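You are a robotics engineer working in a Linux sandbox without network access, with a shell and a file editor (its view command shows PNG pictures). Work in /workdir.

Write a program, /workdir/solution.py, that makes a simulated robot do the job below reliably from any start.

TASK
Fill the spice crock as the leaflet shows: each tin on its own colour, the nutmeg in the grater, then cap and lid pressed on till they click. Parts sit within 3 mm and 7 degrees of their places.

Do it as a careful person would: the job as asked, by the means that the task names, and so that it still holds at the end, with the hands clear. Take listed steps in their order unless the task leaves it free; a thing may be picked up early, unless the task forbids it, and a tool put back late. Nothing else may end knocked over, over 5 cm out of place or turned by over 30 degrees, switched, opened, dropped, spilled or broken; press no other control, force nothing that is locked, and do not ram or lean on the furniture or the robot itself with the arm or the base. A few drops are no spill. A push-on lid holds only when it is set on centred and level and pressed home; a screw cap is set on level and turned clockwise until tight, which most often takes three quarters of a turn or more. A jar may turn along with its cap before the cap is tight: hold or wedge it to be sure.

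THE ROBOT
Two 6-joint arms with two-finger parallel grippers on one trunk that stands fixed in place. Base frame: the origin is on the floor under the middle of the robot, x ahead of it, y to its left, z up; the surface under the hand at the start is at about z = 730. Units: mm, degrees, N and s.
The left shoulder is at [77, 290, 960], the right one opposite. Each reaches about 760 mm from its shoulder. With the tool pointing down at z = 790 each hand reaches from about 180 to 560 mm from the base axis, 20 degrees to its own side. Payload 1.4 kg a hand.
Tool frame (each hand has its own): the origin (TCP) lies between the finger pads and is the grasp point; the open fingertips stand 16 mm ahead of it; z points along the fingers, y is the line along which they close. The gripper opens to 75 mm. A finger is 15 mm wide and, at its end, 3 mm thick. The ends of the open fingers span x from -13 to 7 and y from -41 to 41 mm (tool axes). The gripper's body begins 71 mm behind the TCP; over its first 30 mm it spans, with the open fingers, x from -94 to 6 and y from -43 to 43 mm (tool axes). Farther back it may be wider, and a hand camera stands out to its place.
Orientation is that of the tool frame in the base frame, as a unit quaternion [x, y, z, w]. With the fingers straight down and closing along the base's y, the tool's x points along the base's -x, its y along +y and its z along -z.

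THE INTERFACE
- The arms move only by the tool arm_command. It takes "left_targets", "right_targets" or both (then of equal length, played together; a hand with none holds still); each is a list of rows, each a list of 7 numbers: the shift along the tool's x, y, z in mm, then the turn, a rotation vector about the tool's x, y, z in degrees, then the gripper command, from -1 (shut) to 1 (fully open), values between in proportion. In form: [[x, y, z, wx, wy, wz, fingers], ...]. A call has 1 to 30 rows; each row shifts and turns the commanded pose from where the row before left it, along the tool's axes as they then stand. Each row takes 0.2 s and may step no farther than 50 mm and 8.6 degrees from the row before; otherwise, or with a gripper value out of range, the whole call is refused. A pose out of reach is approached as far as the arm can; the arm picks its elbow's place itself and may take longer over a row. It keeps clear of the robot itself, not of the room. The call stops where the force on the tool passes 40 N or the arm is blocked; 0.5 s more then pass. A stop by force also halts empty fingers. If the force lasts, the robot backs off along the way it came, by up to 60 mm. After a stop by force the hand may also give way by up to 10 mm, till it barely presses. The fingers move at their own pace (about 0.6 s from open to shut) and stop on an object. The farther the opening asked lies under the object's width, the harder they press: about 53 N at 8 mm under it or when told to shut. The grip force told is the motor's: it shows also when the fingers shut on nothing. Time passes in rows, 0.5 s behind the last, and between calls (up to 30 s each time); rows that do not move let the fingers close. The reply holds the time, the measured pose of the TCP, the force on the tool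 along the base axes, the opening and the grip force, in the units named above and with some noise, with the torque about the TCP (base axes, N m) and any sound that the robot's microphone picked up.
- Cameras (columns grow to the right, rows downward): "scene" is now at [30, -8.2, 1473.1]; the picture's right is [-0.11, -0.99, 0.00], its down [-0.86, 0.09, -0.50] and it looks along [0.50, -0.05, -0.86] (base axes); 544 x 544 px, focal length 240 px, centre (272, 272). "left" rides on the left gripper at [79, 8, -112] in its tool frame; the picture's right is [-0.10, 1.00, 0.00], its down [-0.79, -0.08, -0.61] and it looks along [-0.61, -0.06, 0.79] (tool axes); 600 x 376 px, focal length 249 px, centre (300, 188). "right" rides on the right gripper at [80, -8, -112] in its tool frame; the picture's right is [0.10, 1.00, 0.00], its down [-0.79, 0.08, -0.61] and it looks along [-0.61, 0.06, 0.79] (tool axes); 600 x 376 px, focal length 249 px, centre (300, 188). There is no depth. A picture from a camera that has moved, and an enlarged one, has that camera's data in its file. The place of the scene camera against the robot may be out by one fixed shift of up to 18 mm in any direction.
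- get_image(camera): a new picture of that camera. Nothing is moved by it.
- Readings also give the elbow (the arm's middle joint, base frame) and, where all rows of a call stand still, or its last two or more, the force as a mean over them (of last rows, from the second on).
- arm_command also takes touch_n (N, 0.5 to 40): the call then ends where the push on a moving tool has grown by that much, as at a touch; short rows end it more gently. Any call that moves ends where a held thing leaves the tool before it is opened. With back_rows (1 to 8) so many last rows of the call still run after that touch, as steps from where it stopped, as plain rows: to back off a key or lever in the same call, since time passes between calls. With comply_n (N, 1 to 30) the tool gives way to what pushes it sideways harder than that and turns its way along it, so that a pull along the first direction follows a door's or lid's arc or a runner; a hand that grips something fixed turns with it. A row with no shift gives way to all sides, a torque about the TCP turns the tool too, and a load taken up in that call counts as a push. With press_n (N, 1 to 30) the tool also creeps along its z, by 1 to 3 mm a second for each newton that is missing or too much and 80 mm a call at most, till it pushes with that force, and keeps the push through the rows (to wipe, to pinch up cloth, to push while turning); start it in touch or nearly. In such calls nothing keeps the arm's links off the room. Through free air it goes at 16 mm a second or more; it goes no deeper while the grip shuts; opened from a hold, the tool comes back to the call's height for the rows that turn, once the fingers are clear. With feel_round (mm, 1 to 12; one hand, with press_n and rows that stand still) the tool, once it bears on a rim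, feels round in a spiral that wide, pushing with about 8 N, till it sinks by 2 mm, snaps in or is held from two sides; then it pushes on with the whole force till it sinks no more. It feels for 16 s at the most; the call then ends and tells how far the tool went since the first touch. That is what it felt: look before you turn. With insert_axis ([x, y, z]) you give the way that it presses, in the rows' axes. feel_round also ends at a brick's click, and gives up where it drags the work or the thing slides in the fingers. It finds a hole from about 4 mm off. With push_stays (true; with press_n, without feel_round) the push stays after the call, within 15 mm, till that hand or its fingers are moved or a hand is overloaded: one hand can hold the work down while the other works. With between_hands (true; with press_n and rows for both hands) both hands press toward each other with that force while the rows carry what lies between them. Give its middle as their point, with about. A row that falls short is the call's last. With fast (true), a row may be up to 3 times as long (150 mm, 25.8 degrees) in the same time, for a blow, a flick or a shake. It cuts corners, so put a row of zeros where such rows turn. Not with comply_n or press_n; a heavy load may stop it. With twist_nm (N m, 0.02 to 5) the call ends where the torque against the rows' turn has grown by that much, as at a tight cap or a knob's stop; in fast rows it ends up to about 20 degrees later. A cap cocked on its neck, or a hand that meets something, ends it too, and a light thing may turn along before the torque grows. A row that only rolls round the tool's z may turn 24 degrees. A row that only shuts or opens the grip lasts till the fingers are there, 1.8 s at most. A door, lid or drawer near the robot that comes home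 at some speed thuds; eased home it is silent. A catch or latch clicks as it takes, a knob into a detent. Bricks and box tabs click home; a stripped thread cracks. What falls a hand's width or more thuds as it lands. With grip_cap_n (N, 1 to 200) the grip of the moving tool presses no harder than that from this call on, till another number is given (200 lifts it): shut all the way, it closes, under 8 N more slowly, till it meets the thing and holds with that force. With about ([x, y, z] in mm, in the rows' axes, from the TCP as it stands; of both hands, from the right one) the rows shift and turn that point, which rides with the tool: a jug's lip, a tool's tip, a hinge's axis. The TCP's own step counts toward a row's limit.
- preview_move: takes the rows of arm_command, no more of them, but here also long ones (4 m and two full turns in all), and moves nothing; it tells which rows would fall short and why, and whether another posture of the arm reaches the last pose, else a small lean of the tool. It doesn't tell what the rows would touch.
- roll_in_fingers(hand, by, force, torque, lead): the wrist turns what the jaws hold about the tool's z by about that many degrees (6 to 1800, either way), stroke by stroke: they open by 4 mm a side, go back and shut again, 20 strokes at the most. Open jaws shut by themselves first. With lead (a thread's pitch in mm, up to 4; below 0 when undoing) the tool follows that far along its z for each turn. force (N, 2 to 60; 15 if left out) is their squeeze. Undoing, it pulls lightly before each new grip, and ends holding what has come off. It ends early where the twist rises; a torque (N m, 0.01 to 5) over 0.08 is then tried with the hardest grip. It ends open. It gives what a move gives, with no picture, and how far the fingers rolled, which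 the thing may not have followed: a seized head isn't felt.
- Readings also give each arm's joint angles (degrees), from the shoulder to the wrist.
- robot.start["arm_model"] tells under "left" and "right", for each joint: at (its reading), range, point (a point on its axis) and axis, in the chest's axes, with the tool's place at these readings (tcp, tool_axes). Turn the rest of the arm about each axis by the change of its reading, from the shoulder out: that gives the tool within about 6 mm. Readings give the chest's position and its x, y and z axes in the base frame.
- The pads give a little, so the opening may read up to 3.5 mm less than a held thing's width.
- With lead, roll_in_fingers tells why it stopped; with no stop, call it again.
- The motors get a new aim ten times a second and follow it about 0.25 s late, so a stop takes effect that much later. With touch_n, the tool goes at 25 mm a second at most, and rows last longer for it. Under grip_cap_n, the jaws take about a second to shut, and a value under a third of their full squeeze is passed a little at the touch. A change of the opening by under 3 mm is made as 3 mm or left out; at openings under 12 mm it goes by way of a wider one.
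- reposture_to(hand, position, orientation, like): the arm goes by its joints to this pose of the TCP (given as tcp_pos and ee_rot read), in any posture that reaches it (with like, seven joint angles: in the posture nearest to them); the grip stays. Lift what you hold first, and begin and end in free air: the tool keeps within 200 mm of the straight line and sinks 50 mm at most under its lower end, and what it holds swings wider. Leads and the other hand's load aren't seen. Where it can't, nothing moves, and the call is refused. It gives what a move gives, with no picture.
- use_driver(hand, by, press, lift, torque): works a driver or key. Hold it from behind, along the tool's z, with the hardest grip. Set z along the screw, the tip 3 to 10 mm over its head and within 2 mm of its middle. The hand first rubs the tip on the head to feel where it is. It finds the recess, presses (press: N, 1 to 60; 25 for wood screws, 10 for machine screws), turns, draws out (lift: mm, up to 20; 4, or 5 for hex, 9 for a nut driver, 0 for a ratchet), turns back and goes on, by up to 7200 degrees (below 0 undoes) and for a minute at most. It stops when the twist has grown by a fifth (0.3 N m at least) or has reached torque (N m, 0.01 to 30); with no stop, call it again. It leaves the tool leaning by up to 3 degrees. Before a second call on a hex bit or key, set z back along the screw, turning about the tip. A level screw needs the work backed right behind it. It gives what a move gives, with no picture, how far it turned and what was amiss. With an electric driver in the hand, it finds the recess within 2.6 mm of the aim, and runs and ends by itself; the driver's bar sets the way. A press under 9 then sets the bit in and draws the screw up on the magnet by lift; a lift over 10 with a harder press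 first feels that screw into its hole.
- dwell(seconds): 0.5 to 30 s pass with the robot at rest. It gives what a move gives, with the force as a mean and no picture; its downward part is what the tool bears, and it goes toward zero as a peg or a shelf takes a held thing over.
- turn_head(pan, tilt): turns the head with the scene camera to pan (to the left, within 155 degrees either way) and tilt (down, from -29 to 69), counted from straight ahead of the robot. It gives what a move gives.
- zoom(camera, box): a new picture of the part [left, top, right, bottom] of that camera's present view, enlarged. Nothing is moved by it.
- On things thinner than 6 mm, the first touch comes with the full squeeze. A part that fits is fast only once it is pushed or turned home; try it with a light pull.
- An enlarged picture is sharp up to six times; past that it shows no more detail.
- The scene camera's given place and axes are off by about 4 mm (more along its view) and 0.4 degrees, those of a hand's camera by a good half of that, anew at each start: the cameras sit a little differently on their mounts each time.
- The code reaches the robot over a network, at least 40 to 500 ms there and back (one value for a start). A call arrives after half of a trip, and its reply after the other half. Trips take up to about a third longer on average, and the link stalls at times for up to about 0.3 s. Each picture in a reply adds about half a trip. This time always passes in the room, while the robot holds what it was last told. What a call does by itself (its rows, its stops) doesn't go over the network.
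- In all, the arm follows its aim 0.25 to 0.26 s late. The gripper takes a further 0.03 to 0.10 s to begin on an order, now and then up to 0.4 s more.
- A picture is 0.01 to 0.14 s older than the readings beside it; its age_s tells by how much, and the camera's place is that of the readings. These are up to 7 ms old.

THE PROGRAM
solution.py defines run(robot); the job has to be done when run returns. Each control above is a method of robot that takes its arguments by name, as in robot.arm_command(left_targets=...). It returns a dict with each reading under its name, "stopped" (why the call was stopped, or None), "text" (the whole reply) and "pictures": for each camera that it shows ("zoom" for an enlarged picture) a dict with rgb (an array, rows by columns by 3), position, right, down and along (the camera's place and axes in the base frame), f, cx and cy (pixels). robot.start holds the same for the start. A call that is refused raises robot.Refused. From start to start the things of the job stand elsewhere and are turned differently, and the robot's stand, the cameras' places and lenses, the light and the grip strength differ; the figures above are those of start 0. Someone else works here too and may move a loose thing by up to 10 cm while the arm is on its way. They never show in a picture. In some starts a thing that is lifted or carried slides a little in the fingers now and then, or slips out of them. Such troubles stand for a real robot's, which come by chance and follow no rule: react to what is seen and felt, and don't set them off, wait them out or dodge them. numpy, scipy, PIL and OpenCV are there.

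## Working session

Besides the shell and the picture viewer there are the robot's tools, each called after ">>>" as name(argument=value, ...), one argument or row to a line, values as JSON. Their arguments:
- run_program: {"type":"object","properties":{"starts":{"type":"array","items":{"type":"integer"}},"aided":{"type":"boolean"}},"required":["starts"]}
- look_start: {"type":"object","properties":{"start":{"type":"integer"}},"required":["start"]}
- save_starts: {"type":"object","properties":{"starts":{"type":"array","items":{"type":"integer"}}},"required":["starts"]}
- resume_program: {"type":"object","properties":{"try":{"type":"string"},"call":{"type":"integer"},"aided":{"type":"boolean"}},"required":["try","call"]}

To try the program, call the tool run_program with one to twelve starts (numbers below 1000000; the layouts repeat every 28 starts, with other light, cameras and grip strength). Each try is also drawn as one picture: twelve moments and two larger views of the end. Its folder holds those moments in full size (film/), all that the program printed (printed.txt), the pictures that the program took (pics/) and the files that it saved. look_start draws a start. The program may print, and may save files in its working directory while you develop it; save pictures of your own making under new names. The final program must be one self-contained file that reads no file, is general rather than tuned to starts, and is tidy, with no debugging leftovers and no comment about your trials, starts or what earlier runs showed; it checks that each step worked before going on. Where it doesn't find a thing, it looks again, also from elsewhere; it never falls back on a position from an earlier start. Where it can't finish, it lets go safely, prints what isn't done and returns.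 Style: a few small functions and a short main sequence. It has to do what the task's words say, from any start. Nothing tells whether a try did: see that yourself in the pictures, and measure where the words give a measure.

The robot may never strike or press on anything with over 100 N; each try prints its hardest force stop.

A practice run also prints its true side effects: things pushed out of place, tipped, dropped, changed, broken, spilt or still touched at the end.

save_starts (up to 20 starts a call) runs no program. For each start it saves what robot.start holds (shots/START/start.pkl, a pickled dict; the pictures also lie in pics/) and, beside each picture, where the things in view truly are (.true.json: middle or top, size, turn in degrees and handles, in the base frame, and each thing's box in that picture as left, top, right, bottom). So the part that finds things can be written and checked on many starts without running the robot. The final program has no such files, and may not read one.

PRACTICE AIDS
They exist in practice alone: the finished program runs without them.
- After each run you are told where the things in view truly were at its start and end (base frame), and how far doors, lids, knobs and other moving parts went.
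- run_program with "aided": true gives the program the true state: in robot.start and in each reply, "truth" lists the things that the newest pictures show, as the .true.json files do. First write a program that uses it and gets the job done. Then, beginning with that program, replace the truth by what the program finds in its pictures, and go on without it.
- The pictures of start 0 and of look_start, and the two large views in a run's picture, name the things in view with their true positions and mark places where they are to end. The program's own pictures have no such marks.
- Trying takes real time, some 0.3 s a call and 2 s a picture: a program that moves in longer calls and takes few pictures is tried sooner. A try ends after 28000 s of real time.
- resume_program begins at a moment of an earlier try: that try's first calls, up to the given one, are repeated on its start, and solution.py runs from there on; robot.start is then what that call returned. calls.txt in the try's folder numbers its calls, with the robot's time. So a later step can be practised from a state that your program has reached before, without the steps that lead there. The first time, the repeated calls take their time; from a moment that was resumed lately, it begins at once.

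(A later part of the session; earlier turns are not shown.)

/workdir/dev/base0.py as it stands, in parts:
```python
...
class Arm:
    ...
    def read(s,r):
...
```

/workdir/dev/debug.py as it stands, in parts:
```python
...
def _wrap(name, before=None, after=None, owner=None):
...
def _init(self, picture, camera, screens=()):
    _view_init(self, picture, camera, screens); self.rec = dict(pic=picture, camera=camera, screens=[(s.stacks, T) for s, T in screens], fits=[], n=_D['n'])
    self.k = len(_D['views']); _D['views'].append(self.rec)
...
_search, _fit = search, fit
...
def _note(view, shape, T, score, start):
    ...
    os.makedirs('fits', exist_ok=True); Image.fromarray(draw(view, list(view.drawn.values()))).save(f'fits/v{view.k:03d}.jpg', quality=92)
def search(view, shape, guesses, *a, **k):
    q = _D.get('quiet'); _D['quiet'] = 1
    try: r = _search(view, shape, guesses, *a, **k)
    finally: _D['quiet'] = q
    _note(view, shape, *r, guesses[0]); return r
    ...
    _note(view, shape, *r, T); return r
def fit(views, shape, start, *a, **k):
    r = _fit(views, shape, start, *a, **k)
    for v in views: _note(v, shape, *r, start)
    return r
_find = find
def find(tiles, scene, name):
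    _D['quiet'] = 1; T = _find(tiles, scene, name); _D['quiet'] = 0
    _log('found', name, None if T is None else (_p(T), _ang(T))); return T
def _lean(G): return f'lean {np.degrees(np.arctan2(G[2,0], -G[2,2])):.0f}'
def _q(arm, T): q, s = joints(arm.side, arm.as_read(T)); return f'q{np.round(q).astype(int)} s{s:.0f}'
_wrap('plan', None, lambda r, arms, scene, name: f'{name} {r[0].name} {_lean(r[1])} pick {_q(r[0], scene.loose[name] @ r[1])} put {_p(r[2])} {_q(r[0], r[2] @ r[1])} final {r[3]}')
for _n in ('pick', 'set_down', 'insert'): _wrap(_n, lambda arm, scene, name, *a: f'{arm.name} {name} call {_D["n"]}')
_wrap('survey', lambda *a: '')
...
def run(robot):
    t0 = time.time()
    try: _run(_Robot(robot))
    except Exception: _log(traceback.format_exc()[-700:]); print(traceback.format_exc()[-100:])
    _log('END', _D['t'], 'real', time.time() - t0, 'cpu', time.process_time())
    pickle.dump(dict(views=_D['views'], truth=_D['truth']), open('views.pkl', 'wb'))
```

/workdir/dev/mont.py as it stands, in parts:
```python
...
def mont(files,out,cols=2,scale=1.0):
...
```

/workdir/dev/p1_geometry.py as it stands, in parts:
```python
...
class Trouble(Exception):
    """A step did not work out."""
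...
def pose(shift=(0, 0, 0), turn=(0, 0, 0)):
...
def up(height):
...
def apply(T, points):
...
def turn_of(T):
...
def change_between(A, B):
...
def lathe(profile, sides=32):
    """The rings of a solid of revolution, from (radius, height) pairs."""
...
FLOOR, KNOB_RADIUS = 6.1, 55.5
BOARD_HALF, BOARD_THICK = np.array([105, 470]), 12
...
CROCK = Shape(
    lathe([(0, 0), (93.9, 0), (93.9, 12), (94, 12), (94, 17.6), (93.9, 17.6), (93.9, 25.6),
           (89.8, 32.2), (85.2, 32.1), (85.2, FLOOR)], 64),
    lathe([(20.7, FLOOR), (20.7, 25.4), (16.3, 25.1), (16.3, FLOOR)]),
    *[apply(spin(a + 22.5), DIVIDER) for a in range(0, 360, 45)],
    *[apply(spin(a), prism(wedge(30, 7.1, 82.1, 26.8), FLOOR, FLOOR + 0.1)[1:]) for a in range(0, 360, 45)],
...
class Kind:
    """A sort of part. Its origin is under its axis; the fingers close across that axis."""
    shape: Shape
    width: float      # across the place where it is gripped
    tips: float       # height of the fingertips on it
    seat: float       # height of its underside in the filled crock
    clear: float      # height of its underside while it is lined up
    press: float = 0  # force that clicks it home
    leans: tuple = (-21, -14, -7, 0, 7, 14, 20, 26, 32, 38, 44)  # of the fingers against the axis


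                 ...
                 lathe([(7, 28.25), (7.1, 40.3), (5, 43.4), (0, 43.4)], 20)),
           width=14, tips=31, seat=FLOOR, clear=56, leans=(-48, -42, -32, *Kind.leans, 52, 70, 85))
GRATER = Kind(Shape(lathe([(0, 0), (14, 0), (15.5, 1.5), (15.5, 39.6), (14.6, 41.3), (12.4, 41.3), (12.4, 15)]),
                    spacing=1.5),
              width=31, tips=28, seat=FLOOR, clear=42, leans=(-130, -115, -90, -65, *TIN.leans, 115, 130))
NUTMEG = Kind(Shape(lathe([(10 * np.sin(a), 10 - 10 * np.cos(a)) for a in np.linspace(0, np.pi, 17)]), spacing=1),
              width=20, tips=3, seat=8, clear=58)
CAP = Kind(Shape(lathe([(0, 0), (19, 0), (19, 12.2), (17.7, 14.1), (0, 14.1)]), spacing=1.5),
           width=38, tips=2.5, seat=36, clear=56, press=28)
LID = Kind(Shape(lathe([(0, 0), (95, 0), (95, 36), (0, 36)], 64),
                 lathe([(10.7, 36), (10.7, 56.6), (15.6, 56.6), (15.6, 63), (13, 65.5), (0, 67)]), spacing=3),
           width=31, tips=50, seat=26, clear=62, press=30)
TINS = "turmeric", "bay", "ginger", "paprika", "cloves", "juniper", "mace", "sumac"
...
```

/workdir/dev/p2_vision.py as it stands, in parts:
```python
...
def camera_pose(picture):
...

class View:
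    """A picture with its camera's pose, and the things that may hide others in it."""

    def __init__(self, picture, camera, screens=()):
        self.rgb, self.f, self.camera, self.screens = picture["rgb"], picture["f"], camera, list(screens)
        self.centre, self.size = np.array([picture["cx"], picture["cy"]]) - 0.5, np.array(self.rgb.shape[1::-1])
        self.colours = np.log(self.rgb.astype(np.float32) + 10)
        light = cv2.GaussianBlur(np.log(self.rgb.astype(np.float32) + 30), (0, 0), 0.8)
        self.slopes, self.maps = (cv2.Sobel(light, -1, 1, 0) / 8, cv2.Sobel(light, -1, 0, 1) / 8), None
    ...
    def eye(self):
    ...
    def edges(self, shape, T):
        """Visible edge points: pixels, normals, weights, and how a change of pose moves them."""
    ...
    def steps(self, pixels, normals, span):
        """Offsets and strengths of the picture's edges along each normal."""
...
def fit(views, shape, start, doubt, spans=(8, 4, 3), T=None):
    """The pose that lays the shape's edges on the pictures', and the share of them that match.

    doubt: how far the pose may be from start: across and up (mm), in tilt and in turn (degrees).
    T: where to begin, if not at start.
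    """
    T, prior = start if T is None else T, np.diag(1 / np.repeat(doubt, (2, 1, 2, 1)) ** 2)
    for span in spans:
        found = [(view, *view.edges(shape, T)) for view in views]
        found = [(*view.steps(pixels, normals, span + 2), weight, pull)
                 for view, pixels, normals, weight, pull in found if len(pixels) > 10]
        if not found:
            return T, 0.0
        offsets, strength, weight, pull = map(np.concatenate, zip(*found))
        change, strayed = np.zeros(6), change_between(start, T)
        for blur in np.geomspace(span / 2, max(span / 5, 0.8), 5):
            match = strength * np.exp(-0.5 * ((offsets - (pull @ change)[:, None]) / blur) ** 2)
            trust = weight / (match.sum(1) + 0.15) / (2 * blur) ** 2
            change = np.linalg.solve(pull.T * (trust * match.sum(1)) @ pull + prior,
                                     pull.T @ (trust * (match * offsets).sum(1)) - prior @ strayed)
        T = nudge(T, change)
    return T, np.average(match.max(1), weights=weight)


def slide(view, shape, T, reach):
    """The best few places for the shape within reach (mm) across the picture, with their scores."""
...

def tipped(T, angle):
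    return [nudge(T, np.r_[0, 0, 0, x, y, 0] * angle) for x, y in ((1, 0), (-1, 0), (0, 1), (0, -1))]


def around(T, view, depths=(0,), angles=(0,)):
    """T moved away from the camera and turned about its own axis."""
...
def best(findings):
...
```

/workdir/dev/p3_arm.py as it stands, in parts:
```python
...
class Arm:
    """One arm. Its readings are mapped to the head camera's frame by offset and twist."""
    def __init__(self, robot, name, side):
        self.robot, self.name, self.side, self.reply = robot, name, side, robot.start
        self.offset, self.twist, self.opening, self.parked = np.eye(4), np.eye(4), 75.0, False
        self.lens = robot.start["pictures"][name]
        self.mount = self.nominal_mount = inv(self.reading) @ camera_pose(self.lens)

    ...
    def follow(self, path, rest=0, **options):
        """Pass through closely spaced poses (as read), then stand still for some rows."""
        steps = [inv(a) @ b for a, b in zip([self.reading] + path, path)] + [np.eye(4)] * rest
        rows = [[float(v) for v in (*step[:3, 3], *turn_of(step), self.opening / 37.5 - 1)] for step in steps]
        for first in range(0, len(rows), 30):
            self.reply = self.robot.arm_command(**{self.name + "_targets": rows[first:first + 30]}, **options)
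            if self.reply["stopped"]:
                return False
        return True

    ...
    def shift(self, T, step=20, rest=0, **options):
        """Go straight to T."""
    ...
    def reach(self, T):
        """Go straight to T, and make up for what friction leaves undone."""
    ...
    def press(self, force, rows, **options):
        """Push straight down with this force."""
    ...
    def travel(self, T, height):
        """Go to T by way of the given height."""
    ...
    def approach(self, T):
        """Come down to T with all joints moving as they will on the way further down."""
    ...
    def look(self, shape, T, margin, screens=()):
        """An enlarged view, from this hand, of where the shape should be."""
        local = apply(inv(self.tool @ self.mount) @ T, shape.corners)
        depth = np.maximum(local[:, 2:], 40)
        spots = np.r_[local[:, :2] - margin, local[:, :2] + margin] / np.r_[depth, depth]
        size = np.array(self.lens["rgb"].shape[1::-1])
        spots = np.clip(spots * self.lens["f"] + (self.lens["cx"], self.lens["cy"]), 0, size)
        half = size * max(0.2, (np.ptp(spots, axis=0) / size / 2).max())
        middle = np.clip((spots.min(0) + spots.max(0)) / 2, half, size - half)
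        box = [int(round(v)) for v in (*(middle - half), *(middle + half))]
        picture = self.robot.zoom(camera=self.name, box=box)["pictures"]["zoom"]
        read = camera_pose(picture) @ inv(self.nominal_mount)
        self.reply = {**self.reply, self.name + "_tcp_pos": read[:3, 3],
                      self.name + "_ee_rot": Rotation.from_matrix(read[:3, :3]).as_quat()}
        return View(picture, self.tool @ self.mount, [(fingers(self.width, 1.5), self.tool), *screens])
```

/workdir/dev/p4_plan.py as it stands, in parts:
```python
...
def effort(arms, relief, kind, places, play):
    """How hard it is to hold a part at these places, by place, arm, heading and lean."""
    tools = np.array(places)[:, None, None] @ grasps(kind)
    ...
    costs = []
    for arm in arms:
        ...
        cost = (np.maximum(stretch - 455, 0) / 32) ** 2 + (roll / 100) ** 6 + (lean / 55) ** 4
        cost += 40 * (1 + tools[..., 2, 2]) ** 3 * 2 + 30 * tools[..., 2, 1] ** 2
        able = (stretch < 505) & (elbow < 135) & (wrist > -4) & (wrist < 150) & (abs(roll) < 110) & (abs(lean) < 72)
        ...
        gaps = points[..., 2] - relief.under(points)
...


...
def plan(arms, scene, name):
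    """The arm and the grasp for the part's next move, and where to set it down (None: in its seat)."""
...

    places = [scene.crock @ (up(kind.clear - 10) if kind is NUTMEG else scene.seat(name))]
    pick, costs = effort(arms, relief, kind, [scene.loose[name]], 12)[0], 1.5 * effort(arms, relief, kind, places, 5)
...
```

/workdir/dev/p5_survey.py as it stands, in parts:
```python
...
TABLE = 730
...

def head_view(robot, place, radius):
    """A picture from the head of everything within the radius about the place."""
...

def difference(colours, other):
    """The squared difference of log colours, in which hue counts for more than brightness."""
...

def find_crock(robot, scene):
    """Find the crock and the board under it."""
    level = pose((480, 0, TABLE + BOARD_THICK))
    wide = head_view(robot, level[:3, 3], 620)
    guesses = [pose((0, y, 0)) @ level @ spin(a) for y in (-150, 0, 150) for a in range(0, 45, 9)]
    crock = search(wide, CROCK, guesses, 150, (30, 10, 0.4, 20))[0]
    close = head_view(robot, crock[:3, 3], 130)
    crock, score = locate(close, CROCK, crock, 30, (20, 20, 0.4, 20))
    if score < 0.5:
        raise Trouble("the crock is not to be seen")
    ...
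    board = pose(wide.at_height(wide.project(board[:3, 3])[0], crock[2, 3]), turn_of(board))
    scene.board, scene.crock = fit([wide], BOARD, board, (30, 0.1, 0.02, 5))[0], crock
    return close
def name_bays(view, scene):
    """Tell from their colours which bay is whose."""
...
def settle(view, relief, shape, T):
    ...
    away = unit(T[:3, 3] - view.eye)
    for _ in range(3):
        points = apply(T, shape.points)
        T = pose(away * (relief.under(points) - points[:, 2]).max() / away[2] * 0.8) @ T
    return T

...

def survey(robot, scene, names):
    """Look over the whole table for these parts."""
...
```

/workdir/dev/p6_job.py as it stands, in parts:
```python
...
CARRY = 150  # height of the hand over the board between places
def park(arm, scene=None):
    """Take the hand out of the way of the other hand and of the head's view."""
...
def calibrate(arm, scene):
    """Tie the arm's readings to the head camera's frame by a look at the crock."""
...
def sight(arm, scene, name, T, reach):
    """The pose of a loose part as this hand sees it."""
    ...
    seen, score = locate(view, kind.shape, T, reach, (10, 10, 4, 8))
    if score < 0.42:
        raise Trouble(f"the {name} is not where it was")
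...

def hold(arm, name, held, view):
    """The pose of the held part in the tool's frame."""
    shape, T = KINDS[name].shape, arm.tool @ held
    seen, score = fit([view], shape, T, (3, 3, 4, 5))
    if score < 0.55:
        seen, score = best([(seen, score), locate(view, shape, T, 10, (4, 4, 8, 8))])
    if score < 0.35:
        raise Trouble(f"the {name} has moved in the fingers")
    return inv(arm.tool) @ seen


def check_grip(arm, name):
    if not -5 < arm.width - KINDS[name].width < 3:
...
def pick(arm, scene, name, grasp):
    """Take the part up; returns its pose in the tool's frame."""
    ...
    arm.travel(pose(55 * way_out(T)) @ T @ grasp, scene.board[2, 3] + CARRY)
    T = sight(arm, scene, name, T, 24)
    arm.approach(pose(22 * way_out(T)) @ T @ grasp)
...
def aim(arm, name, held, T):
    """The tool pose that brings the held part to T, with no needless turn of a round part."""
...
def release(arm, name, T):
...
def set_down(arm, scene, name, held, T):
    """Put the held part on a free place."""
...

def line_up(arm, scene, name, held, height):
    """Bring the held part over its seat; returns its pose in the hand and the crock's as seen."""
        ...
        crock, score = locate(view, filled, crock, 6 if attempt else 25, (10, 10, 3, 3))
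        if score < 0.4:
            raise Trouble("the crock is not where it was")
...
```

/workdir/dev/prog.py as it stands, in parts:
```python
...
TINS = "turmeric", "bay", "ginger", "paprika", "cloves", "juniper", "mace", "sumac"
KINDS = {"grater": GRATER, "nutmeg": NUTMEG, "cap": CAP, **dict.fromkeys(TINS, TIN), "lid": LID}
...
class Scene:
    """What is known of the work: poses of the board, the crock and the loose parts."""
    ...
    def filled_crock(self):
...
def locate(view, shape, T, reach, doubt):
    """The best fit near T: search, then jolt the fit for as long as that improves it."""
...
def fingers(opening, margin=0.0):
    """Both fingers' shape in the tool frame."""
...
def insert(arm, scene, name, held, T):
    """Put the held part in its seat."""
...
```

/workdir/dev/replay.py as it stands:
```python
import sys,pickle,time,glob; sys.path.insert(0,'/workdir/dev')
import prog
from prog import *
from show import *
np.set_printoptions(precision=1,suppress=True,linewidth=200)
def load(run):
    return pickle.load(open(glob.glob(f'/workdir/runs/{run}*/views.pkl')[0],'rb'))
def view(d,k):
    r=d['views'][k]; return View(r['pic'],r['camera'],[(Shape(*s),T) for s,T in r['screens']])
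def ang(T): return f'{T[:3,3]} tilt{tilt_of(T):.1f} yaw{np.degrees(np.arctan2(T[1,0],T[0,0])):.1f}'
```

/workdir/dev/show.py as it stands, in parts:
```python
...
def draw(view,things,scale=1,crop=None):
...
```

```bash
cd /workdir; cat > /tmp/a.py <<'E'
import sys; sys.path.insert(0,'/workdir/dev')
from replay import *
d=load('011'); sc=Scene(bays=dict(zip(TINS,[45,0,315,270,225,180,135,90]))); sc.seated=list(KINDS)[:7]
v=view(d,83); C=d['views'][80]['fits'][-1][1]
print([i for i,x in enumerate(d['views']) if not x['fits']])
v=view(d,82)
C2,s=locate(v,sc.filled_crock(),C,8,(10,10,3,3)); print(s)
Image=__import__('PIL.Image').Image
mont([draw(v,[(sc.filled_crock(),C2)],3)[100:1050,300:1600]],'/tmp/m1.png',1,1)
E
python3 /tmp/a.py
```

```text
[0, 2, 4, 5, 6, 7, 8, 9, 18, 19, 28, 29, 36, 37, 49, 50, 59, 60, 70, 71, 81, 82, 89, 90]
0.42005320034086574
```

View /tmp/m1.png

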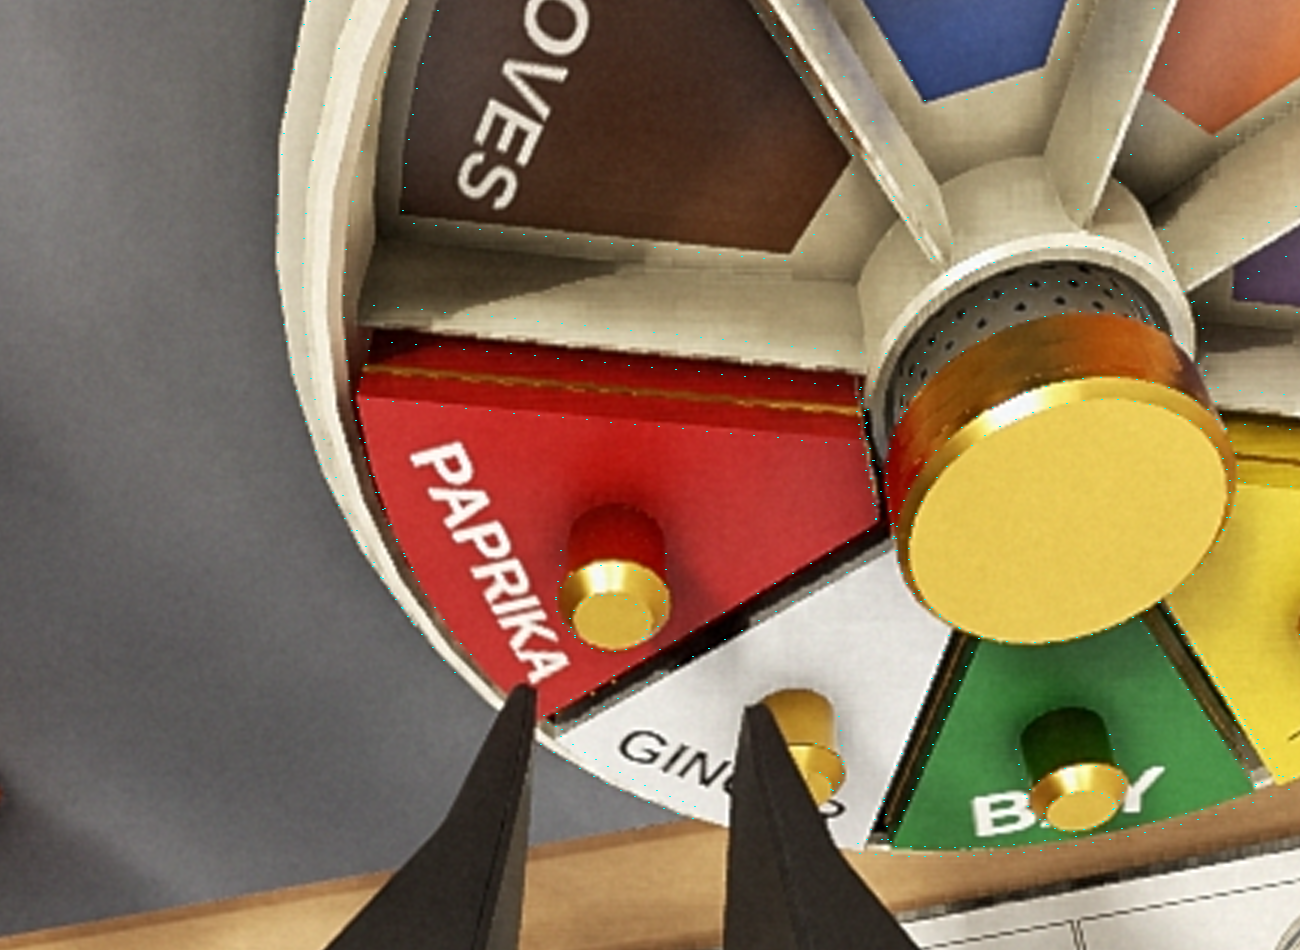

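```bash
cd /workdir; python3 - <<'E'
p='/workdir/dev/p2_vision.py'; s=open(p).read()
a=s.index('def search('); b=s.index('def tipped(')
s=s[:a]+'''def search(view, shape, guesses, reach, doubt):
    """The best fit from several rough poses."""
    slid = sorted((found for T in guesses for found in slide(view, shape, T, reach)), key=lambda found: -found[1])
    return best(fit(view, shape, T, doubt, spans) for T, _ in slid[:3] for spans in ((8, 4, 3), (20, 9, 4, 3)))


def locate(view, shape, start, reach, doubt):
    """The best fit near a pose: search, then jolt the fit for as long as that improves it."""
    found = search(view, shape, around(start, view, (0, -reach / 2, reach / 2)), reach, doubt)
    size = np.ptp(shape.corners[:, 0])
    depth, angle = norm(start[:3, 3] - view.eye) * min(4 / size, 0.06), min(800 / size, 12)
    for _ in range(4):
        T, score = found
        jolts = around(T, view, (-depth, depth)) + around(T, view, (0,), (-angle, angle)) + tipped(T, angle)
        usual = pose(T[:3, 3], turn_of(start))
        found = best([found] + [fit(view, shape, usual, doubt, (10, 4, 3), P) for P in jolts])
        if found[1] < score + 0.02:
            break
    return found


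'''+s[b:]
s=s.replace("def fit(views, shape","def fit(view, shape").replace('''        found = [(view, *view.edges(shape, T)) for view in views]
        found = [(*view.steps(pixels, normals, span + 2), weight, pull)
                 for view, pixels, normals, weight, pull in found if len(pixels) > 10]
        if not found:
            return T, 0.0
        offsets, strength, weight, pull = map(np.concatenate, zip(*found))
''','''        pixels, normals, weight, pull = view.edges(shape, T)
        if len(pixels) < 10:
            return T, 0.0
        offsets, strength = view.steps(pixels, normals, span + 2)
''').replace("edges on the pictures'","edges on the picture's")
s=s.replace('''class View:''','''def enlarge(robot, camera, lens, eye, points, margin):
    """A picture of the points and a margin about them, from a camera whose pose is eye."""
    local = apply(inv(eye), points)
    spots = np.concatenate([(local[:, :2] + m) / np.maximum(local[:, 2:], 40) for m in (-margin, margin)])
    size = np.array(lens["rgb"].shape[1::-1])
    spots = np.clip(spots * lens["f"] + (lens["cx"], lens["cy"]), 0, size)
    half = size * max(1 / 12, (np.ptp(spots, axis=0) / size / 2).max())
    middle = np.clip((spots.min(0) + spots.max(0)) / 2, half, size - half)
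    return robot.zoom(camera=camera, box=[round(v) for v in (*(middle - half), *(middle + half))])["pictures"]["zoom"]


class View:''')
open(p,'w').write(s)

p='/workdir/dev/p3_arm.py'; s=open(p).read()
a=s.index('        local = apply(inv(self.tool'); b=s.index('        read = camera_pose(picture)')
s=s[:a]+'''        picture = enlarge(self.robot, self.name, self.lens, self.tool @ self.mount, apply(T, shape.corners), margin)
'''+s[b:]
s=s.replace('''        self.mount = self.nominal_mount = inv''','''        self.heard = []
        self.mount = inv''').replace("self.nominal_mount","self.mount")
s=s.replace('''            if self.reply["stopped"]:
                return False''','''            self.heard.append(str(self.reply.get("heard")))
            if self.reply["stopped"]:
                return False''')
s=s.replace('''        for _ in range(3):
            if not self.shift(T, step=8, rest=1) or norm((self.tool - T)[:3, 3]) < 1.5:
                break
''','''        self.shift(up(6) @ T, step=8)
        for _ in range(3):
            if not self.shift(T, step=4, rest=1) or norm((self.tool - T)[:3, 3]) < 1.8:
                break
''')
open(p,'w').write(s)

p='/workdir/dev/p5_survey.py'; s=open(p).read()
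a=s.index('def head_view('); b=s.index('def difference(')
s=s[:a]+'''class Head:
    """The scene camera, turned to the table."""

    def __init__(self, robot):
        robot.turn_head(pan=0, tilt=58)
        self.robot, self.lens = robot, robot.get_image(camera="scene")["pictures"]["scene"]

    def look(self, place, radius):
        ring = place + lathe([(radius, 0)])[0]
        picture = enlarge(self.robot, "scene", self.lens, camera_pose(self.lens), ring, 0)
        return View(picture, camera_pose(picture))


'''+s[b:]
s=s.replace("head_view(robot, ","head.look(").replace("def find_crock(robot,","def find_crock(head,").replace("def survey(robot,","def survey(head,").replace("fit([wide],","fit(wide,")
s=s.replace("    level = pose((480, 0, TABLE + BOARD_THICK))","    level, filled = pose((480, 0, TABLE + BOARD_THICK)), scene.filled_crock()")
s=s.replace('''for a in range(0, 45, 9)]
    crock = search(wide, CROCK,''','''for a in range(0, 45, 9)]
    if scene.crock is not None:
        guesses = around(scene.crock, wide, (0,), range(-18, 19, 9))
    crock = search(wide, filled,''').replace("locate(close, CROCK,","locate(close, filled,").replace("if score < 0.5:","if score < 0.4:")
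open(p,'w').write(s)

p='/workdir/dev/p1_geometry.py'; s=open(p).read()
s=s.replace('''    clear: float      # height of its underside while it is lined up
''','''    clear: float      # height of its underside while it is lined up
    mouth: float      # height of its underside just before it goes in
''').replace("seat=FLOOR, clear=56,","seat=FLOOR + 1, clear=58, mouth=38,").replace("seat=FLOOR, clear=42,","seat=FLOOR + 0.5, clear=42, mouth=30,").replace("seat=8, clear=58)","seat=10, clear=60, mouth=47)").replace("seat=36, clear=56,","seat=38, clear=58, mouth=51,").replace("seat=26, clear=62,","seat=26, clear=64, mouth=42,")
open(p,'w').write(s)
p='/workdir/dev/p4_plan.py'; s=open(p).read()
s=s.replace("up(kind.clear - 10) if","up(kind.mouth) if").replace("cost += 40 * (1 + tools[..., 2, 2]) ** 3 * 2 +","cost += 80 * (1 + tools[..., 2, 2]) ** 3 +")
open(p,'w').write(s)

p='/workdir/dev/p6_job.py'; s=open(p).read()
a=s.index('def hold('); b=s.index('def check_grip(')
s=s[:a]+'''def hold(arm, name, held, view):
    """The pose of the held part in the tool's frame."""
    seen, score = locate(view, KINDS[name].shape, arm.tool @ held, 10, (5, 5, 5, 8))
    if score < 0.3:
        raise Trouble(f"the {name} has moved in the fingers")
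    return inv(arm.tool) @ seen


'''+s[b:]
s=s.replace("sight(arm, scene, name, T, 24)","sight(arm, scene, name, T, 28)").replace("if score < 0.42:","if score < 0.38:")
a=s.index('def line_up(')
s=s[:a]+'''def line_up(head, arm, scene, name, held):
    """Bring the held part over its seat; returns its pose in the hand and the crock's as seen."""
    kind, filled, crock = KINDS[name], scene.filled_crock(), scene.crock
    goal = up(kind.clear - kind.seat) @ scene.seat(name)
    arm.approach(aim(arm, name, held, crock @ goal))
    for attempt in range(5):
        check_grip(arm, name)
        view = head.look(apply(crock, (0, 0, 50)), 150) if kind is LID else arm.look(kind.shape, arm.tool @ held, 50)
        held = hold(arm, name, held, view)
        if kind is not LID:
            view.screens.append((kind.shape, arm.tool @ held))
            crock, score = locate(view, filled, crock, 6 if attempt else 25, (10, 10, 3, 3))
            if score < 0.35:
                raise Trouble("the crock is not where it was")
        target = aim(arm, name, held, crock @ goal)
        error = change_between(arm.tool @ held, target @ held)
        if attempt == 4 or norm(error[:2]) < 2.5 and norm(error[3:]) < 1.5 and abs(error[2]) < 4:
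            return held, crock
        arm.approach(target)


def lower(arm, name, held, seat):
    """Push the lined-up part into its seat; tells whether it went home."""
    kind = KINDS[name]
    arm.heard.clear()
    arm.reach(aim(arm, name, held, up(kind.mouth - kind.seat) @ seat))
    if kind is NUTMEG:
        return True
    for options in ({}, {"feel_round": 4}):
        arm.press(6, rows=12, **options)
        if kind.press:
            arm.press(kind.press, rows=8)
        check_grip(arm, name)
        if "snap" in str(arm.heard) if kind.press else (arm.tool @ held - seat)[2, 3] < 4:
            return True
    return False


def insert(head, arm, scene, name, held, T):
    """Put the held part in its seat."""
    kind = KINDS[name]
    arm.travel(up(scene.crock[2, 3] + kind.clear + 20 - T[2, 3]) @ T @ inv(held), scene.board[2, 3] + CARRY)
    for _ in range(3):
        held, crock = line_up(head, arm, scene, name, held)
        seat = crock @ scene.seat(name)
        if lower(arm, name, held, seat):
            break
        arm.shift(up(kind.clear - kind.mouth + 10) @ arm.tool, step=6)
    else:
        raise Trouble(f"the {name} does not go in")
    release(arm, name, seat)
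    arm.look(kind.shape, seat, 50)
    scene.seated.append(name)
    del scene.loose[name]


def install(head, arms, scene, name):
    """Move one part till it is in its seat."""
    for _ in range(4):
        arm, grasp, place, final = plan(arms, scene, name)
        for other in arms:
            if not other.parked and (other is not arm or name in ("lid", "cap")):
                park(other, scene)
        if name in ("lid", "cap"):
            find_crock(head, scene)
        arm.parked = False
        held = pick(arm, scene, name, grasp)
        if final:
            return insert(head, arm, scene, name, held, place)
        set_down(arm, scene, name, held, place)


def run(robot):
    arms, scene = (Arm(robot, "left", 1), Arm(robot, "right", -1)), Scene()
    for arm in arms:
        park(arm)
    head = Head(robot)
    name_bays(find_crock(head, scene), scene)
    survey(head, scene, KINDS)
    for arm in arms[::-1]:
        calibrate(arm, scene)
        park(arm, scene)
    for name in KINDS:
        install(head, arms, scene, name)
    for arm in arms:
        park(arm, scene)
    head.look(apply(scene.crock, (0, 0, 50)), 150)
'''
open(p,'w').write(s)
p='/workdir/dev/debug.py'; s=open(p).read()
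s=s.replace('''def fit(views, shape, start, *a, **k):
    r = _fit(views, shape, start, *a, **k)
    for v in views: _note(v, shape, *r, start)
''','''def fit(view, shape, start, *a, **k):
    r = _fit(view, shape, start, *a, **k)
    _note(view, shape, *r, start)
''').replace("for _n in ('pick', 'set_down', 'insert'): _wrap","_wrap('insert', lambda head, arm, scene, name, *a: f'{arm.name} {name} call {_D[\"n\"]}')\n_wrap('lower', None, lambda r, arm, name, held, seat: f'{r} {change_between(seat, arm.tool @ held)}')\nfor _n in ('pick', 'set_down'): _wrap").replace("np.arctan2(G[2,0], -G[2,2])","np.arctan2(-G[2,0], -G[2,2])")
s=s.replace("_find = find\n","_find = find\n_filled = Scene.filled_crock\ndef _fc(self): _D['scene'] = self; return _filled(self)\nScene.filled_crock = _fc\n").replace("fits=[], n=_D['n'])","fits=[], n=_D['n'], seated=list(_D['scene'].seated) if 'scene' in _D else [])").replace("truth=_D['truth']), open","truth=_D['truth'], bays=_D['scene'].bays), open")
open(p,'w').write(s)
E
python3 dev/build.py debug; python3 dev/bench.py 011 2>&1 | head -2
```

```text
time/call 0.45
gra:6@0.48 cro:6@0.61 nut:6@0.75 cro:6@0.55 cap:6@0.74 cro:6@0.55 tur:5@0.81 tur:6@0.73 cro:6@0.53 bay:6@0.72 cro:6@0.54 gin:5@0.78 cro:6@0.60 pap:5@0.72 cro:5@0.44 clo:6@0.74 cro:6@0.61 jun:4@0.67 total 102 / 108
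```

>>> run_program(
  starts=[0,1,2,14],
)

```text
start 0: the program ran to its end; ended at 285 s after 152 calls; force stops 0; side effects: none; picture: runs/012_start0/film.png
truly, at the start (base frame, mm): round spice crock middle [473.0, -10.0, 759.0], turned -90.0 degrees; paprika wedge tin middle [325.0, -212.0, 752.0], turned 14.0 degrees; ginger wedge tin middle [527.0, -345.0, 764.0], turned -150.0 degrees; bay wedge tin middle [411.0, -311.0, 764.0], turned 91.0 degrees; turmeric wedge tin middle [528.0, -169.0, 764.0], turned 170.0 degrees; sumac wedge tin middle [395.0, -463.0, 764.0], turned 32.0 degrees; mace wedge tin middle [526.0, -263.0, 764.0], turned 135.0 degrees; juniper wedge tin middle [574.0, -437.0, 764.0], turned -90.0 degrees; cloves wedge tin middle [422.0, -207.0, 764.0], turned 140.0 degrees; nutmeg grater middle [537.0, 437.0, 763.0], turned 24.0 degrees; whole nutmeg middle [534.0, 389.0, 752.0], turned -67.0 degrees; grater cap middle [396.0, 386.0, 749.0], turned -45.0 degrees; spice crock lid middle [477.0, 212.0, 775.0], turned -90.0 degrees; grey work board middle [477.0, -10.0, 738.0], turned -90.0 degrees
truly, at the end (base frame, mm): round spice crock middle [473.0, -10.0, 759.0], turned -90.0 degrees; paprika wedge tin middle [325.0, -212.0, 752.0], turned 14.0 degrees; ginger wedge tin middle [547.0, -336.0, 764.0], turned -147.0 degrees; bay wedge tin middle [527.0, -9.0, 772.0], turned -1.0 degrees; turmeric wedge tin middle [512.0, 27.0, 772.0], turned 45.0 degrees; sumac wedge tin middle [395.0, -463.0, 764.0], turned 32.0 degrees; mace wedge tin middle [526.0, -263.0, 764.0], turned 135.0 degrees; juniper wedge tin middle [574.0, -437.0, 764.0], turned -90.0 degrees; cloves wedge tin middle [422.0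, -207.0, 764.0], turned 140.0 degrees; nutmeg grater middle [474.0, -10.0, 771.0], turned 0.0 degrees; whole nutmeg middle [474.0, -10.0, 764.0], turned -127.0 degrees; grater cap middle [474.0, -10.0, 789.0], turned -81.0 degrees; spice crock lid middle [477.0, 212.0, 775.0], turned -90.0 degrees; grey work board middle [477.0, -10.0, 738.0], turned -90.0 degrees; spice crock leaflet middle [744.0, -62.0, 863.0], turned -85.0 degrees
e Trouble(f"the {name} is not in the fingers")
<run_path>.Trouble: the ginger is not in the fingers

start 1: the program ran to its end; ended at 60 s after 23 calls; force stops 0; side effects: none; picture: runs/012_start1/film.png
truly, at the start (base frame, mm): round spice crock middle [536.0, -19.0, 759.0], turned -90.0 degrees; paprika wedge tin middle [385.0, -307.0, 752.0], turned 84.0 degrees; ginger wedge tin middle [587.0, -354.0, 764.0], turned -150.0 degrees; bay wedge tin middle [489.0, -360.0, 764.0], turned 150.0 degrees; turmeric wedge tin middle [589.0, -178.0, 764.0], turned 170.0 degrees; sumac wedge tin middle [443.0, -467.0, 764.0], turned -173.0 degrees; mace wedge tin middle [587.0, -272.0, 764.0], turned 135.0 degrees; juniper wedge tin middle [595.0, -483.0, 764.0], turned -16.0 degrees; cloves wedge tin middle [487.0, -246.0, 764.0], turned 107.0 degrees; nutmeg grater middle [392.0, 454.0, 746.0], turned -92.0 degrees; grater cap middle [500.0, 447.0, 749.0], turned 24.0 degrees; spice crock lid middle [541.0, 203.0, 775.0], turned -90.0 degrees; grey work board middle [540.0, -19.0, 738.0], turned -90.0 degrees
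truly, at the end (base frame, mm): round spice crock middle [536.0, -19.0, 759.0], turned -90.0 degrees; paprika wedge tin middle [385.0, -307.0, 752.0], turned 84.0 degrees; ginger wedge tin middle [587.0, -354.0, 764.0], turned -150.0 degrees; bay wedge tin middle [489.0, -360.0, 764.0], turned 150.0 degrees; turmeric wedge tin middle [589.0, -178.0, 764.0], turned 170.0 degrees; sumac wedge tin middle [443.0, -467.0, 764.0], turned -173.0 degrees; mace wedge tin middle [587.0, -272.0, 764.0], turned 135.0 degrees; juniper wedge tin middle [595.0, -483.0, 764.0], turned -16.0 degrees; cloves wedge tin middle [487.0, -246.0, 764.0], turned 107.0 degrees; nutmeg grater middle [413.0, 455.0, 746.0], turned -134.0 degrees; whole nutmeg middle [639.0, 414.0, 752.0], turned 97.0 degrees; grater cap middle [500.0, 447.0, 749.0], turned 24.0 degrees; spice crock lid middle [541.0, 203.0, 775.0], turned -90.0 degrees
e Trouble(f"the {name} is not in the fingers")
<run_path>.Trouble: the grater is not in the fingers

start 2: the program ran to its end; ended at 104 s after 53 calls; force stops 0; side effects: none; picture: runs/012_start2/film.png
truly, at the start (base frame, mm): round spice crock middle [473.0, -10.0, 759.0], turned -90.0 degrees; paprika wedge tin middle [328.0, -283.0, 752.0], turned 170.0 degrees; ginger wedge tin middle [527.0, -345.0, 764.0], turned -150.0 degrees; bay wedge tin middle [429.0, -351.0, 764.0], turned 150.0 degrees; turmeric wedge tin middle [528.0, -169.0, 764.0], turned 170.0 degrees; sumac wedge tin middle [406.0, -492.0, 762.0], turned -154.0 degrees; mace wedge tin middle [526.0, -263.0, 764.0], turned 135.0 degrees; juniper wedge tin middle [571.0, -505.0, 757.0], turned 161.0 degrees; cloves wedge tin middle [423.0, -240.0,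 764.0], turned -45.0 degrees; nutmeg grater middle [541.0, 427.0, 763.0], turned 1.0 degrees; whole nutmeg middle [454.0, 369.0, 752.0], turned 11.0 degrees; grater cap middle [591.0, 369.0, 745.0], turned -30.0 degrees; spice crock lid middle [477.0, 212.0, 775.0], turned -90.0 degrees; grey work board middle [477.0, -10.0, 738.0], turned -90.0 degrees
truly, at the end (base frame, mm): round spice crock middle [473.0, -10.0, 759.0], turned -90.0 degrees; paprika wedge tin middle [328.0, -283.0, 752.0], turned 170.0 degrees; ginger wedge tin middle [527.0, -345.0, 764.0], turned -150.0 degrees; bay wedge tin middle [429.0, -351.0, 764.0], turned 150.0 degrees; turmeric wedge tin middle [528.0, -169.0, 764.0], turned 170.0 degrees; sumac wedge tin middle [406.0, -492.0, 762.0], turned -154.0 degrees; mace wedge tin middle [526.0, -263.0, 764.0], turned 135.0 degrees; juniper wedge tin middle [571.0, -505.0, 757.0], turned 161.0 degrees; cloves wedge tin middle [423.0, -240.0, 764.0], turned -45.0 degrees; nutmeg grater middle [473.0, -10.0, 771.0], turned -25.0 degrees; whole nutmeg middle [472.0, -8.0, 764.0], turned -47.0 degrees; spice crock lid middle [477.0, 212.0, 775.0], turned -90.0 degrees; grey work board middle [477.0, -10.0, 738.0], turned -90.0 degrees; spice crock leaflet middle [743.0, -32.0, 863.0], turned -91.0 degrees
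le(f"no grasp takes the {name} to its seat")
<run_path>.Trouble: no grasp takes the cap to its seat

start 14: the program ran to its end; ended at 92 s after 43 calls; force stops 0; side effects: sb nutmeg on the floor; sb board is still touched; picture: runs/012_start14/film.png
truly, at the start (base frame, mm): round spice crock middle [524.0, 52.0, 759.0], turned -90.0 degrees; paprika wedge tin middle [363.0, -185.0, 752.0], turned -77.0 degrees; ginger wedge tin middle [575.0, -283.0, 764.0], turned -150.0 degrees; bay wedge tin middle [369.0, -295.0, 748.0], turned -86.0 degrees; turmeric wedge tin middle [576.0, -106.0, 764.0], turned 24.0 degrees; sumac wedge tin middle [451.0, -398.0, 764.0], turned 14.0 degrees; mace wedge tin middle [575.0, -202.0, 764.0], turned 135.0 degrees; juniper wedge tin middle [555.0, -437.0, 759.0], turned 144.0 degrees; cloves wedge tin middle [474.0, -168.0, 764.0], turned -122.0 degrees; nutmeg grater middle [437.0, 506.0, 763.0], turned -169.0 degrees; whole nutmeg middle [429.0, 413.0, 752.0], turned 148.0 degrees; grater cap middle [563.0, 488.0, 749.0], turned -78.0 degrees; spice crock lid middle [530.0, 274.0, 775.0], turned -90.0 degrees; grey work board middle [528.0, 52.0, 738.0], turned -90.0 degrees
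truly, at the end (base frame, mm): round spice crock middle [524.0, 52.0, 759.0], turned -90.0 degrees; paprika wedge tin middle [363.0, -185.0, 752.0], turned -77.0 degrees; ginger wedge tin middle [575.0, -283.0, 764.0], turned -150.0 degrees; bay wedge tin middle [369.0, -295.0, 748.0], turned -86.0 degrees; turmeric wedge tin middle [576.0, -106.0, 764.0], turned 24.0 degrees; sumac wedge tin middle [451.0, -398.0, 764.0], turned 14.0 degrees; mace wedge tin middle [575.0, -202.0, 764.0], turned 135.0 degrees; juniper wedge tin middle [555.0, -437.0, 759.0], turned 144.0 degrees; cloves wedge tin middle [474.0, -168.0, 764.0], turned -122.0 degrees; nutmeg grater middle [525.0, 52.0, 771.0], turned 104.0 degrees; whole nutmeg middle [-61.0, 267.0, 106.0], turned 101.0 degrees; grater cap middle [563.0, 488.0, 749.0], turned -78.0 degrees; spice crock lid middle [530.0, 274.0, 775.0], turned -90.0 degrees; grey work board middle [528.0, 52.0, 738.0], turned -90.0 degrees; spice crock leaflet middle [795.0, 156.0, 863.0], turned -81.0 degrees
e Trouble(f"the {name} is not in the fingers")
<run_path>.Trouble: the nutmeg is not in the fingers
```

```bash
cd /workdir; for s in 0 1 2 14; do echo "== $s"; grep -B12 -m1 TROUBLE runs/012_start$s/log.txt | cut -c1-190; done; grep "lower ->" runs/012_start*/log.txt | cut -c1-120; grep "found cap" runs/012_start2/log.txt; python3 dev/mont.py /tmp/m1.png 3 .8 $(for s in 0 1 14; do ls runs/012_start$s/fits/* | tail -2; done)
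```

```text
== 0
  shift -> off [ 3.3  1.2 -4.8  0.6 -0.6 -0.1] F[0.1, 0.3, -2.9]
plan -> ginger right lean 26 pick q[  0  51  82  53 -20  42] s389 put [504.8 -55.3 752.6] q[ 27  41  63  46  15 -28] s440 final True
[274] pick right ginger call 144
  v43 tin 0.77 [ 515.1 -354.4  745. ] tilt1.2 yaw-149.9 moved [-1.5 -2.3 -1.4  2.   1.4 -0. ]
  approach -> off [ 3.2 -1.2 -0.3 -0.2 -0.1 -0. ] F[0.0, -0.7, 1.6]
  v44 tin 0.76 [ 515.  -356.   744.9] tilt1.3 yaw-149.8 moved [-0.1 -1.6 -0.1  0.   0.   0.1]
  shift -> off [ 2.   0.2  0.9  0.3 -0.1 -0.1] F[-0.5, -0.7, 1.9]
  shift -> off [ 0.7  1.1 -0.6  0.3 -0.4 -0.1] F[0.0, -0.2, 2.7]
  reach -> off [ 0.7  1.1 -0.6  0.3 -0.4 -0.1] F[0.0, -0.2, 2.7]
  set_fingers -> 0 w 13.0 grip 53.2
  CMD 152 {} stopped: stopped in row 3 (right hand): the held thing left the tool; the commanded pose is now the measured one {'stopped in row 3 (right hand)': 'the held thing left the tool;
  shift -> off [ 1.9 -0.2 -5.1  0.1 -0.2  0.2] F[0.6, 0.0, -3.5]
  TROUBLE the ginger is not in the fingers
== 1
  v6 crock 0.70 [528.9 -15.  749.4] tilt1.0 yaw44.6 moved [ 1.1 18.6 -3.6 -0.5  1.2  0.1]
calibrate -> offset [ -4.2 -19.8   2.7] twist [-1.  -0.6  0.4]
plan -> grater left lean -48 pick q[ 38  65 131 102 -29  32] s213 put [367.3 147.9 741. ] q[-46  28  68   6  37  43] s429 final False
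[47] pick left grater call 15
  v7 grater 0.56 [398.6 435.5 750.7] tilt90.3 yaw-54.7 moved [-7.5 -0.2 -8.4 -0.4  3.6  3. ]
  approach -> off [ 1.8 -4.4  1.4 -0.8 -0.3 -0.2] F[-0.1, -1.2, 2.6]
  v8 grater 0.59 [398.1 435.1 750.7] tilt90.2 yaw71.9 moved [-0.4 -0.4  0.   1.2  0.1  0.1]
  shift -> off [-0.8 -0.4 -2.2  0.1  0.1 -0.5] F[-1.7, -0.1, 1.9]
  shift -> off [ 1.2  1.3  0.7  0.7 -0.2 -0.4] F[-2.3, -0.3, 2.6]
  shift -> off [ 0.4  1.3 -0.   0.4 -0.   0.1] F[-1.2, -0.2, 2.1]
  reach -> off [ 0.4  1.3 -0.   0.4 -0.   0.1] F[-1.2, -0.2, 2.1]
  set_fingers -> 0 w 0.0 grip 46.2
  TROUBLE the grater is not in the fingers
== 2
  aim err [-1.6  0.8 22.7  0.6  0.4 -0. ]
  approach -> off [-0.4 -0.6 -0.5 -0.7  0.3 -0.5] F[-0.7, -0.5, 2.7]
  v16 nutmeg 0.82 [484.5  -2.6 800.5] tilt0.7 yaw-55.1 moved [ 0.8 -0.6 -0.6  0.3  0.   0.7]
  v16 crock 0.57 [483.8  -3.1 742. ] tilt0.3 yaw45.2 moved [ 0.8 -1.3 -0.6 -0.3 -0.2  0.1]
  aim err [ 0.6  0.2 -1.4 -0.   0.4 -0. ]
  aim err [ 0.7  0.4 11.6 -0.   0.4 -0. ]
  shift -> off [-1.8  0.6  0.9  0.2  0.2 -0.1] F[1.0, 0.2, 2.1]
  shift -> off [ 0.3 -0.3 -0.5  0.2  0.   0. ] F[-5.4, 3.7, 0.6]
  reach -> off [ 0.3 -0.3 -0.5  0.2  0.   0. ] F[-5.4, 3.7, 0.6]
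  lower -> True [   0.3   -0.3   36.5   -0.1   -0.2 -100.2]
  set_fingers -> 30 w 30.1 grip 0.5
  shift -> off [-0.3  0.4 -4.7 -0.1 -0.2  0. ] F[-0.4, 0.1, -2.6]
TROUBLE no grasp takes the cap to its seat
== 14
  shift -> off [ 2.3 -1.2 -5.4 -0.1 -0.2  0. ] F[-0.2, 0.1, -3.2]
plan -> nutmeg left lean 26 pick q[ 15  59 107  73   3  -2] s306 put [532.1  62.6 800.1] q[-28  38  57  44  -2   9] s454 final True
[80] pick left nutmeg call 35
  v13 nutmeg 0.82 [436.9 428.9 746.9] tilt0.8 yaw-1.3 moved [ 4.5  7.4 -6.1 -0.7 -0.1 -0.3]
  approach -> off [ 0.6 -1.9  1.2 -0.7 -0.6  0.7] F[0.4, -0.4, 2.4]
  v14 nutmeg 0.80 [435.5 428.6 748.5] tilt1.2 yaw-2.1 moved [-1.5 -0.3  1.5 -0.4 -0.2 -0.8]
  shift -> off [-2.3  0.9 -0.3  0.1  0.7  0.3] F[-0.1, -0.8, 3.3]
  shift -> off [-0.6  2.   0.8  0.1  0.1  0.2] F[-0.8, -2.2, 9.6]
  shift -> off [-0.3  0.4  0.5  0.2  0.1  0.1] F[-3.8, -0.9, 9.9]
  reach -> off [-0.3  0.4  0.5  0.2  0.1  0.1] F[-3.8, -0.9, 9.9]
  CMD 43 {} stopped: None {'heard': 'thud'} F [-4.6, 0.0, 6.8] w 0.0 [433.1, 421.5, 757.0]
  set_fingers -> 0 w 0.0 grip 44.8
  TROUBLE the nutmeg is not in the fingers
runs/012_start0/log.txt:  lower -> True [ -1.5  -1.9  -3.2  -0.8   0.4 -57.9]
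runs/012_start0/log.txt:  lower -> True [   1.1    0.9   37.2    1.2    0.5 -113.4]
runs/012_start0/log.txt:  lower -> True [  2.2  -0.   -7.2  -1.2  -0.4 -76.8]
runs/012_start0/log.txt:  lower -> True [ 1.3 -1.5 -2.   0.5  0.3 -0.2]
runs/012_start0/log.txt:  lower -> True [ 2.2 -0.8 -0.  -0.1 -0.2 -0.1]
runs/012_start14/log.txt:  lower -> True [  2.   -0.8  -1.5   0.4  -0.7 -78.8]
runs/012_start2/log.txt:  lower -> True [  0.7  -1.7  -0.7  -0.2  -0.3 -68.5]
runs/012_start2/log.txt:  lower -> True [   0.3   -0.3   36.5   -0.1   -0.2 -100.2]
  found cap ('[595.  375.7 740.4]', 'tilt29.2 yaw-1.9')
```

View /tmp/m1.png

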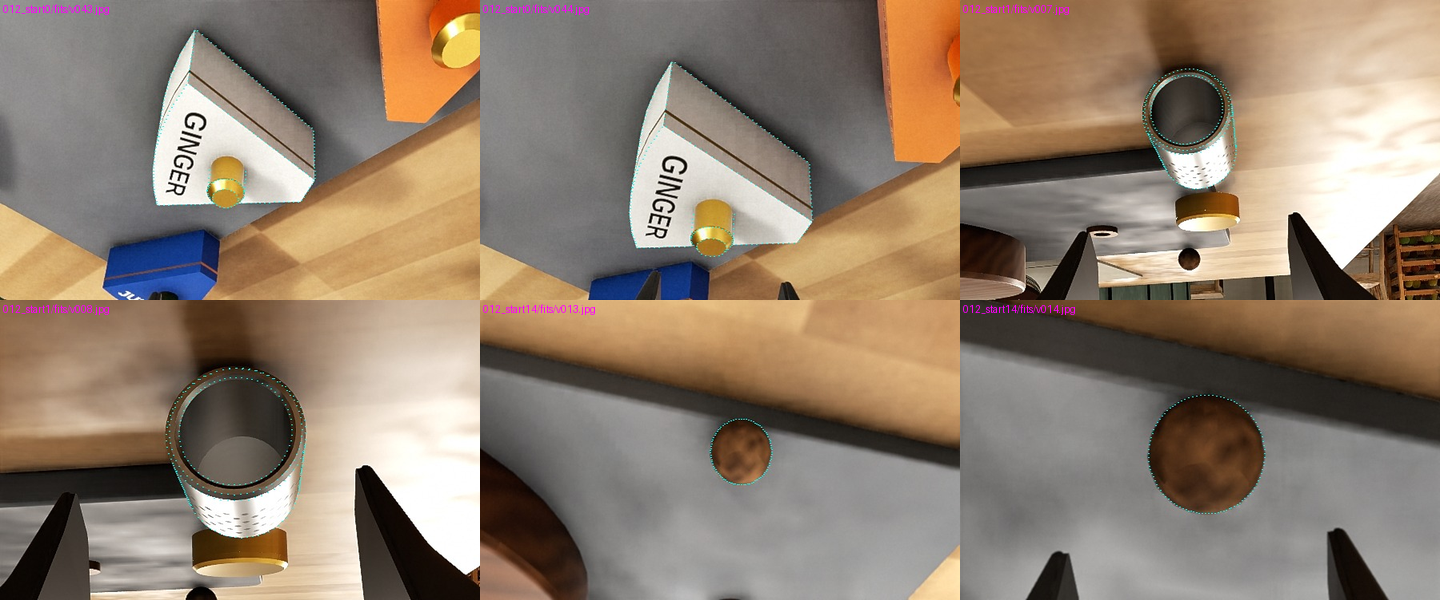

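```bash
cd /workdir; cat > /tmp/a.py <<'E'
import sys; sys.path.insert(0,'/workdir/dev')
from replay import *
ims=[]
for run,k in (('012_start0',44),('012_start1',8),('012_start14',14),('012_start2',5),('012_start2',6),('012_start14',6)):
    d=load(run); r=d['views'][k]; st,tool=r['screens'][0]; op=2*(abs(st[0][0][0][1])+1.5)
    v=View(r['pic'],r['camera']); F=fingers(op)
    T,s=locate(v,F,tool,8,(5,5,.2,.2)); print(run,k,round(op,1),(inv(tool)@T)[:3,3],turn_of(inv(tool)@T),round(s,2))
    ims.append(draw(v,[(F,tool),(F,T)])[126:])
mont(ims,'/tmp/m1.png',2,1.3)
E
python3 /tmp/a.py
```

```text
012_start0 44 37.8 [-1.1  2.1 -4.3] [-0. -0.  0.] 0.74
012_start1 8 55.0 [-6.1  1.1  2.4] [ 0. -0.  0.] 0.59
012_start14 14 44.5 [-6.2  1.   2.9] [ 0. -0.  0.] 0.63
012_start2 5 75.0 [-2.5 -2.3 -2.9] [ 0.  -0.  -0.1] 0.43
012_start2 6 75.0 [-5.2  0.4 -0.8] [ 0.  -0.1  0. ] 0.43
012_start14 6 75.0 [-6.   1.   2.5] [-0.1 -0.   0. ] 0.46
```

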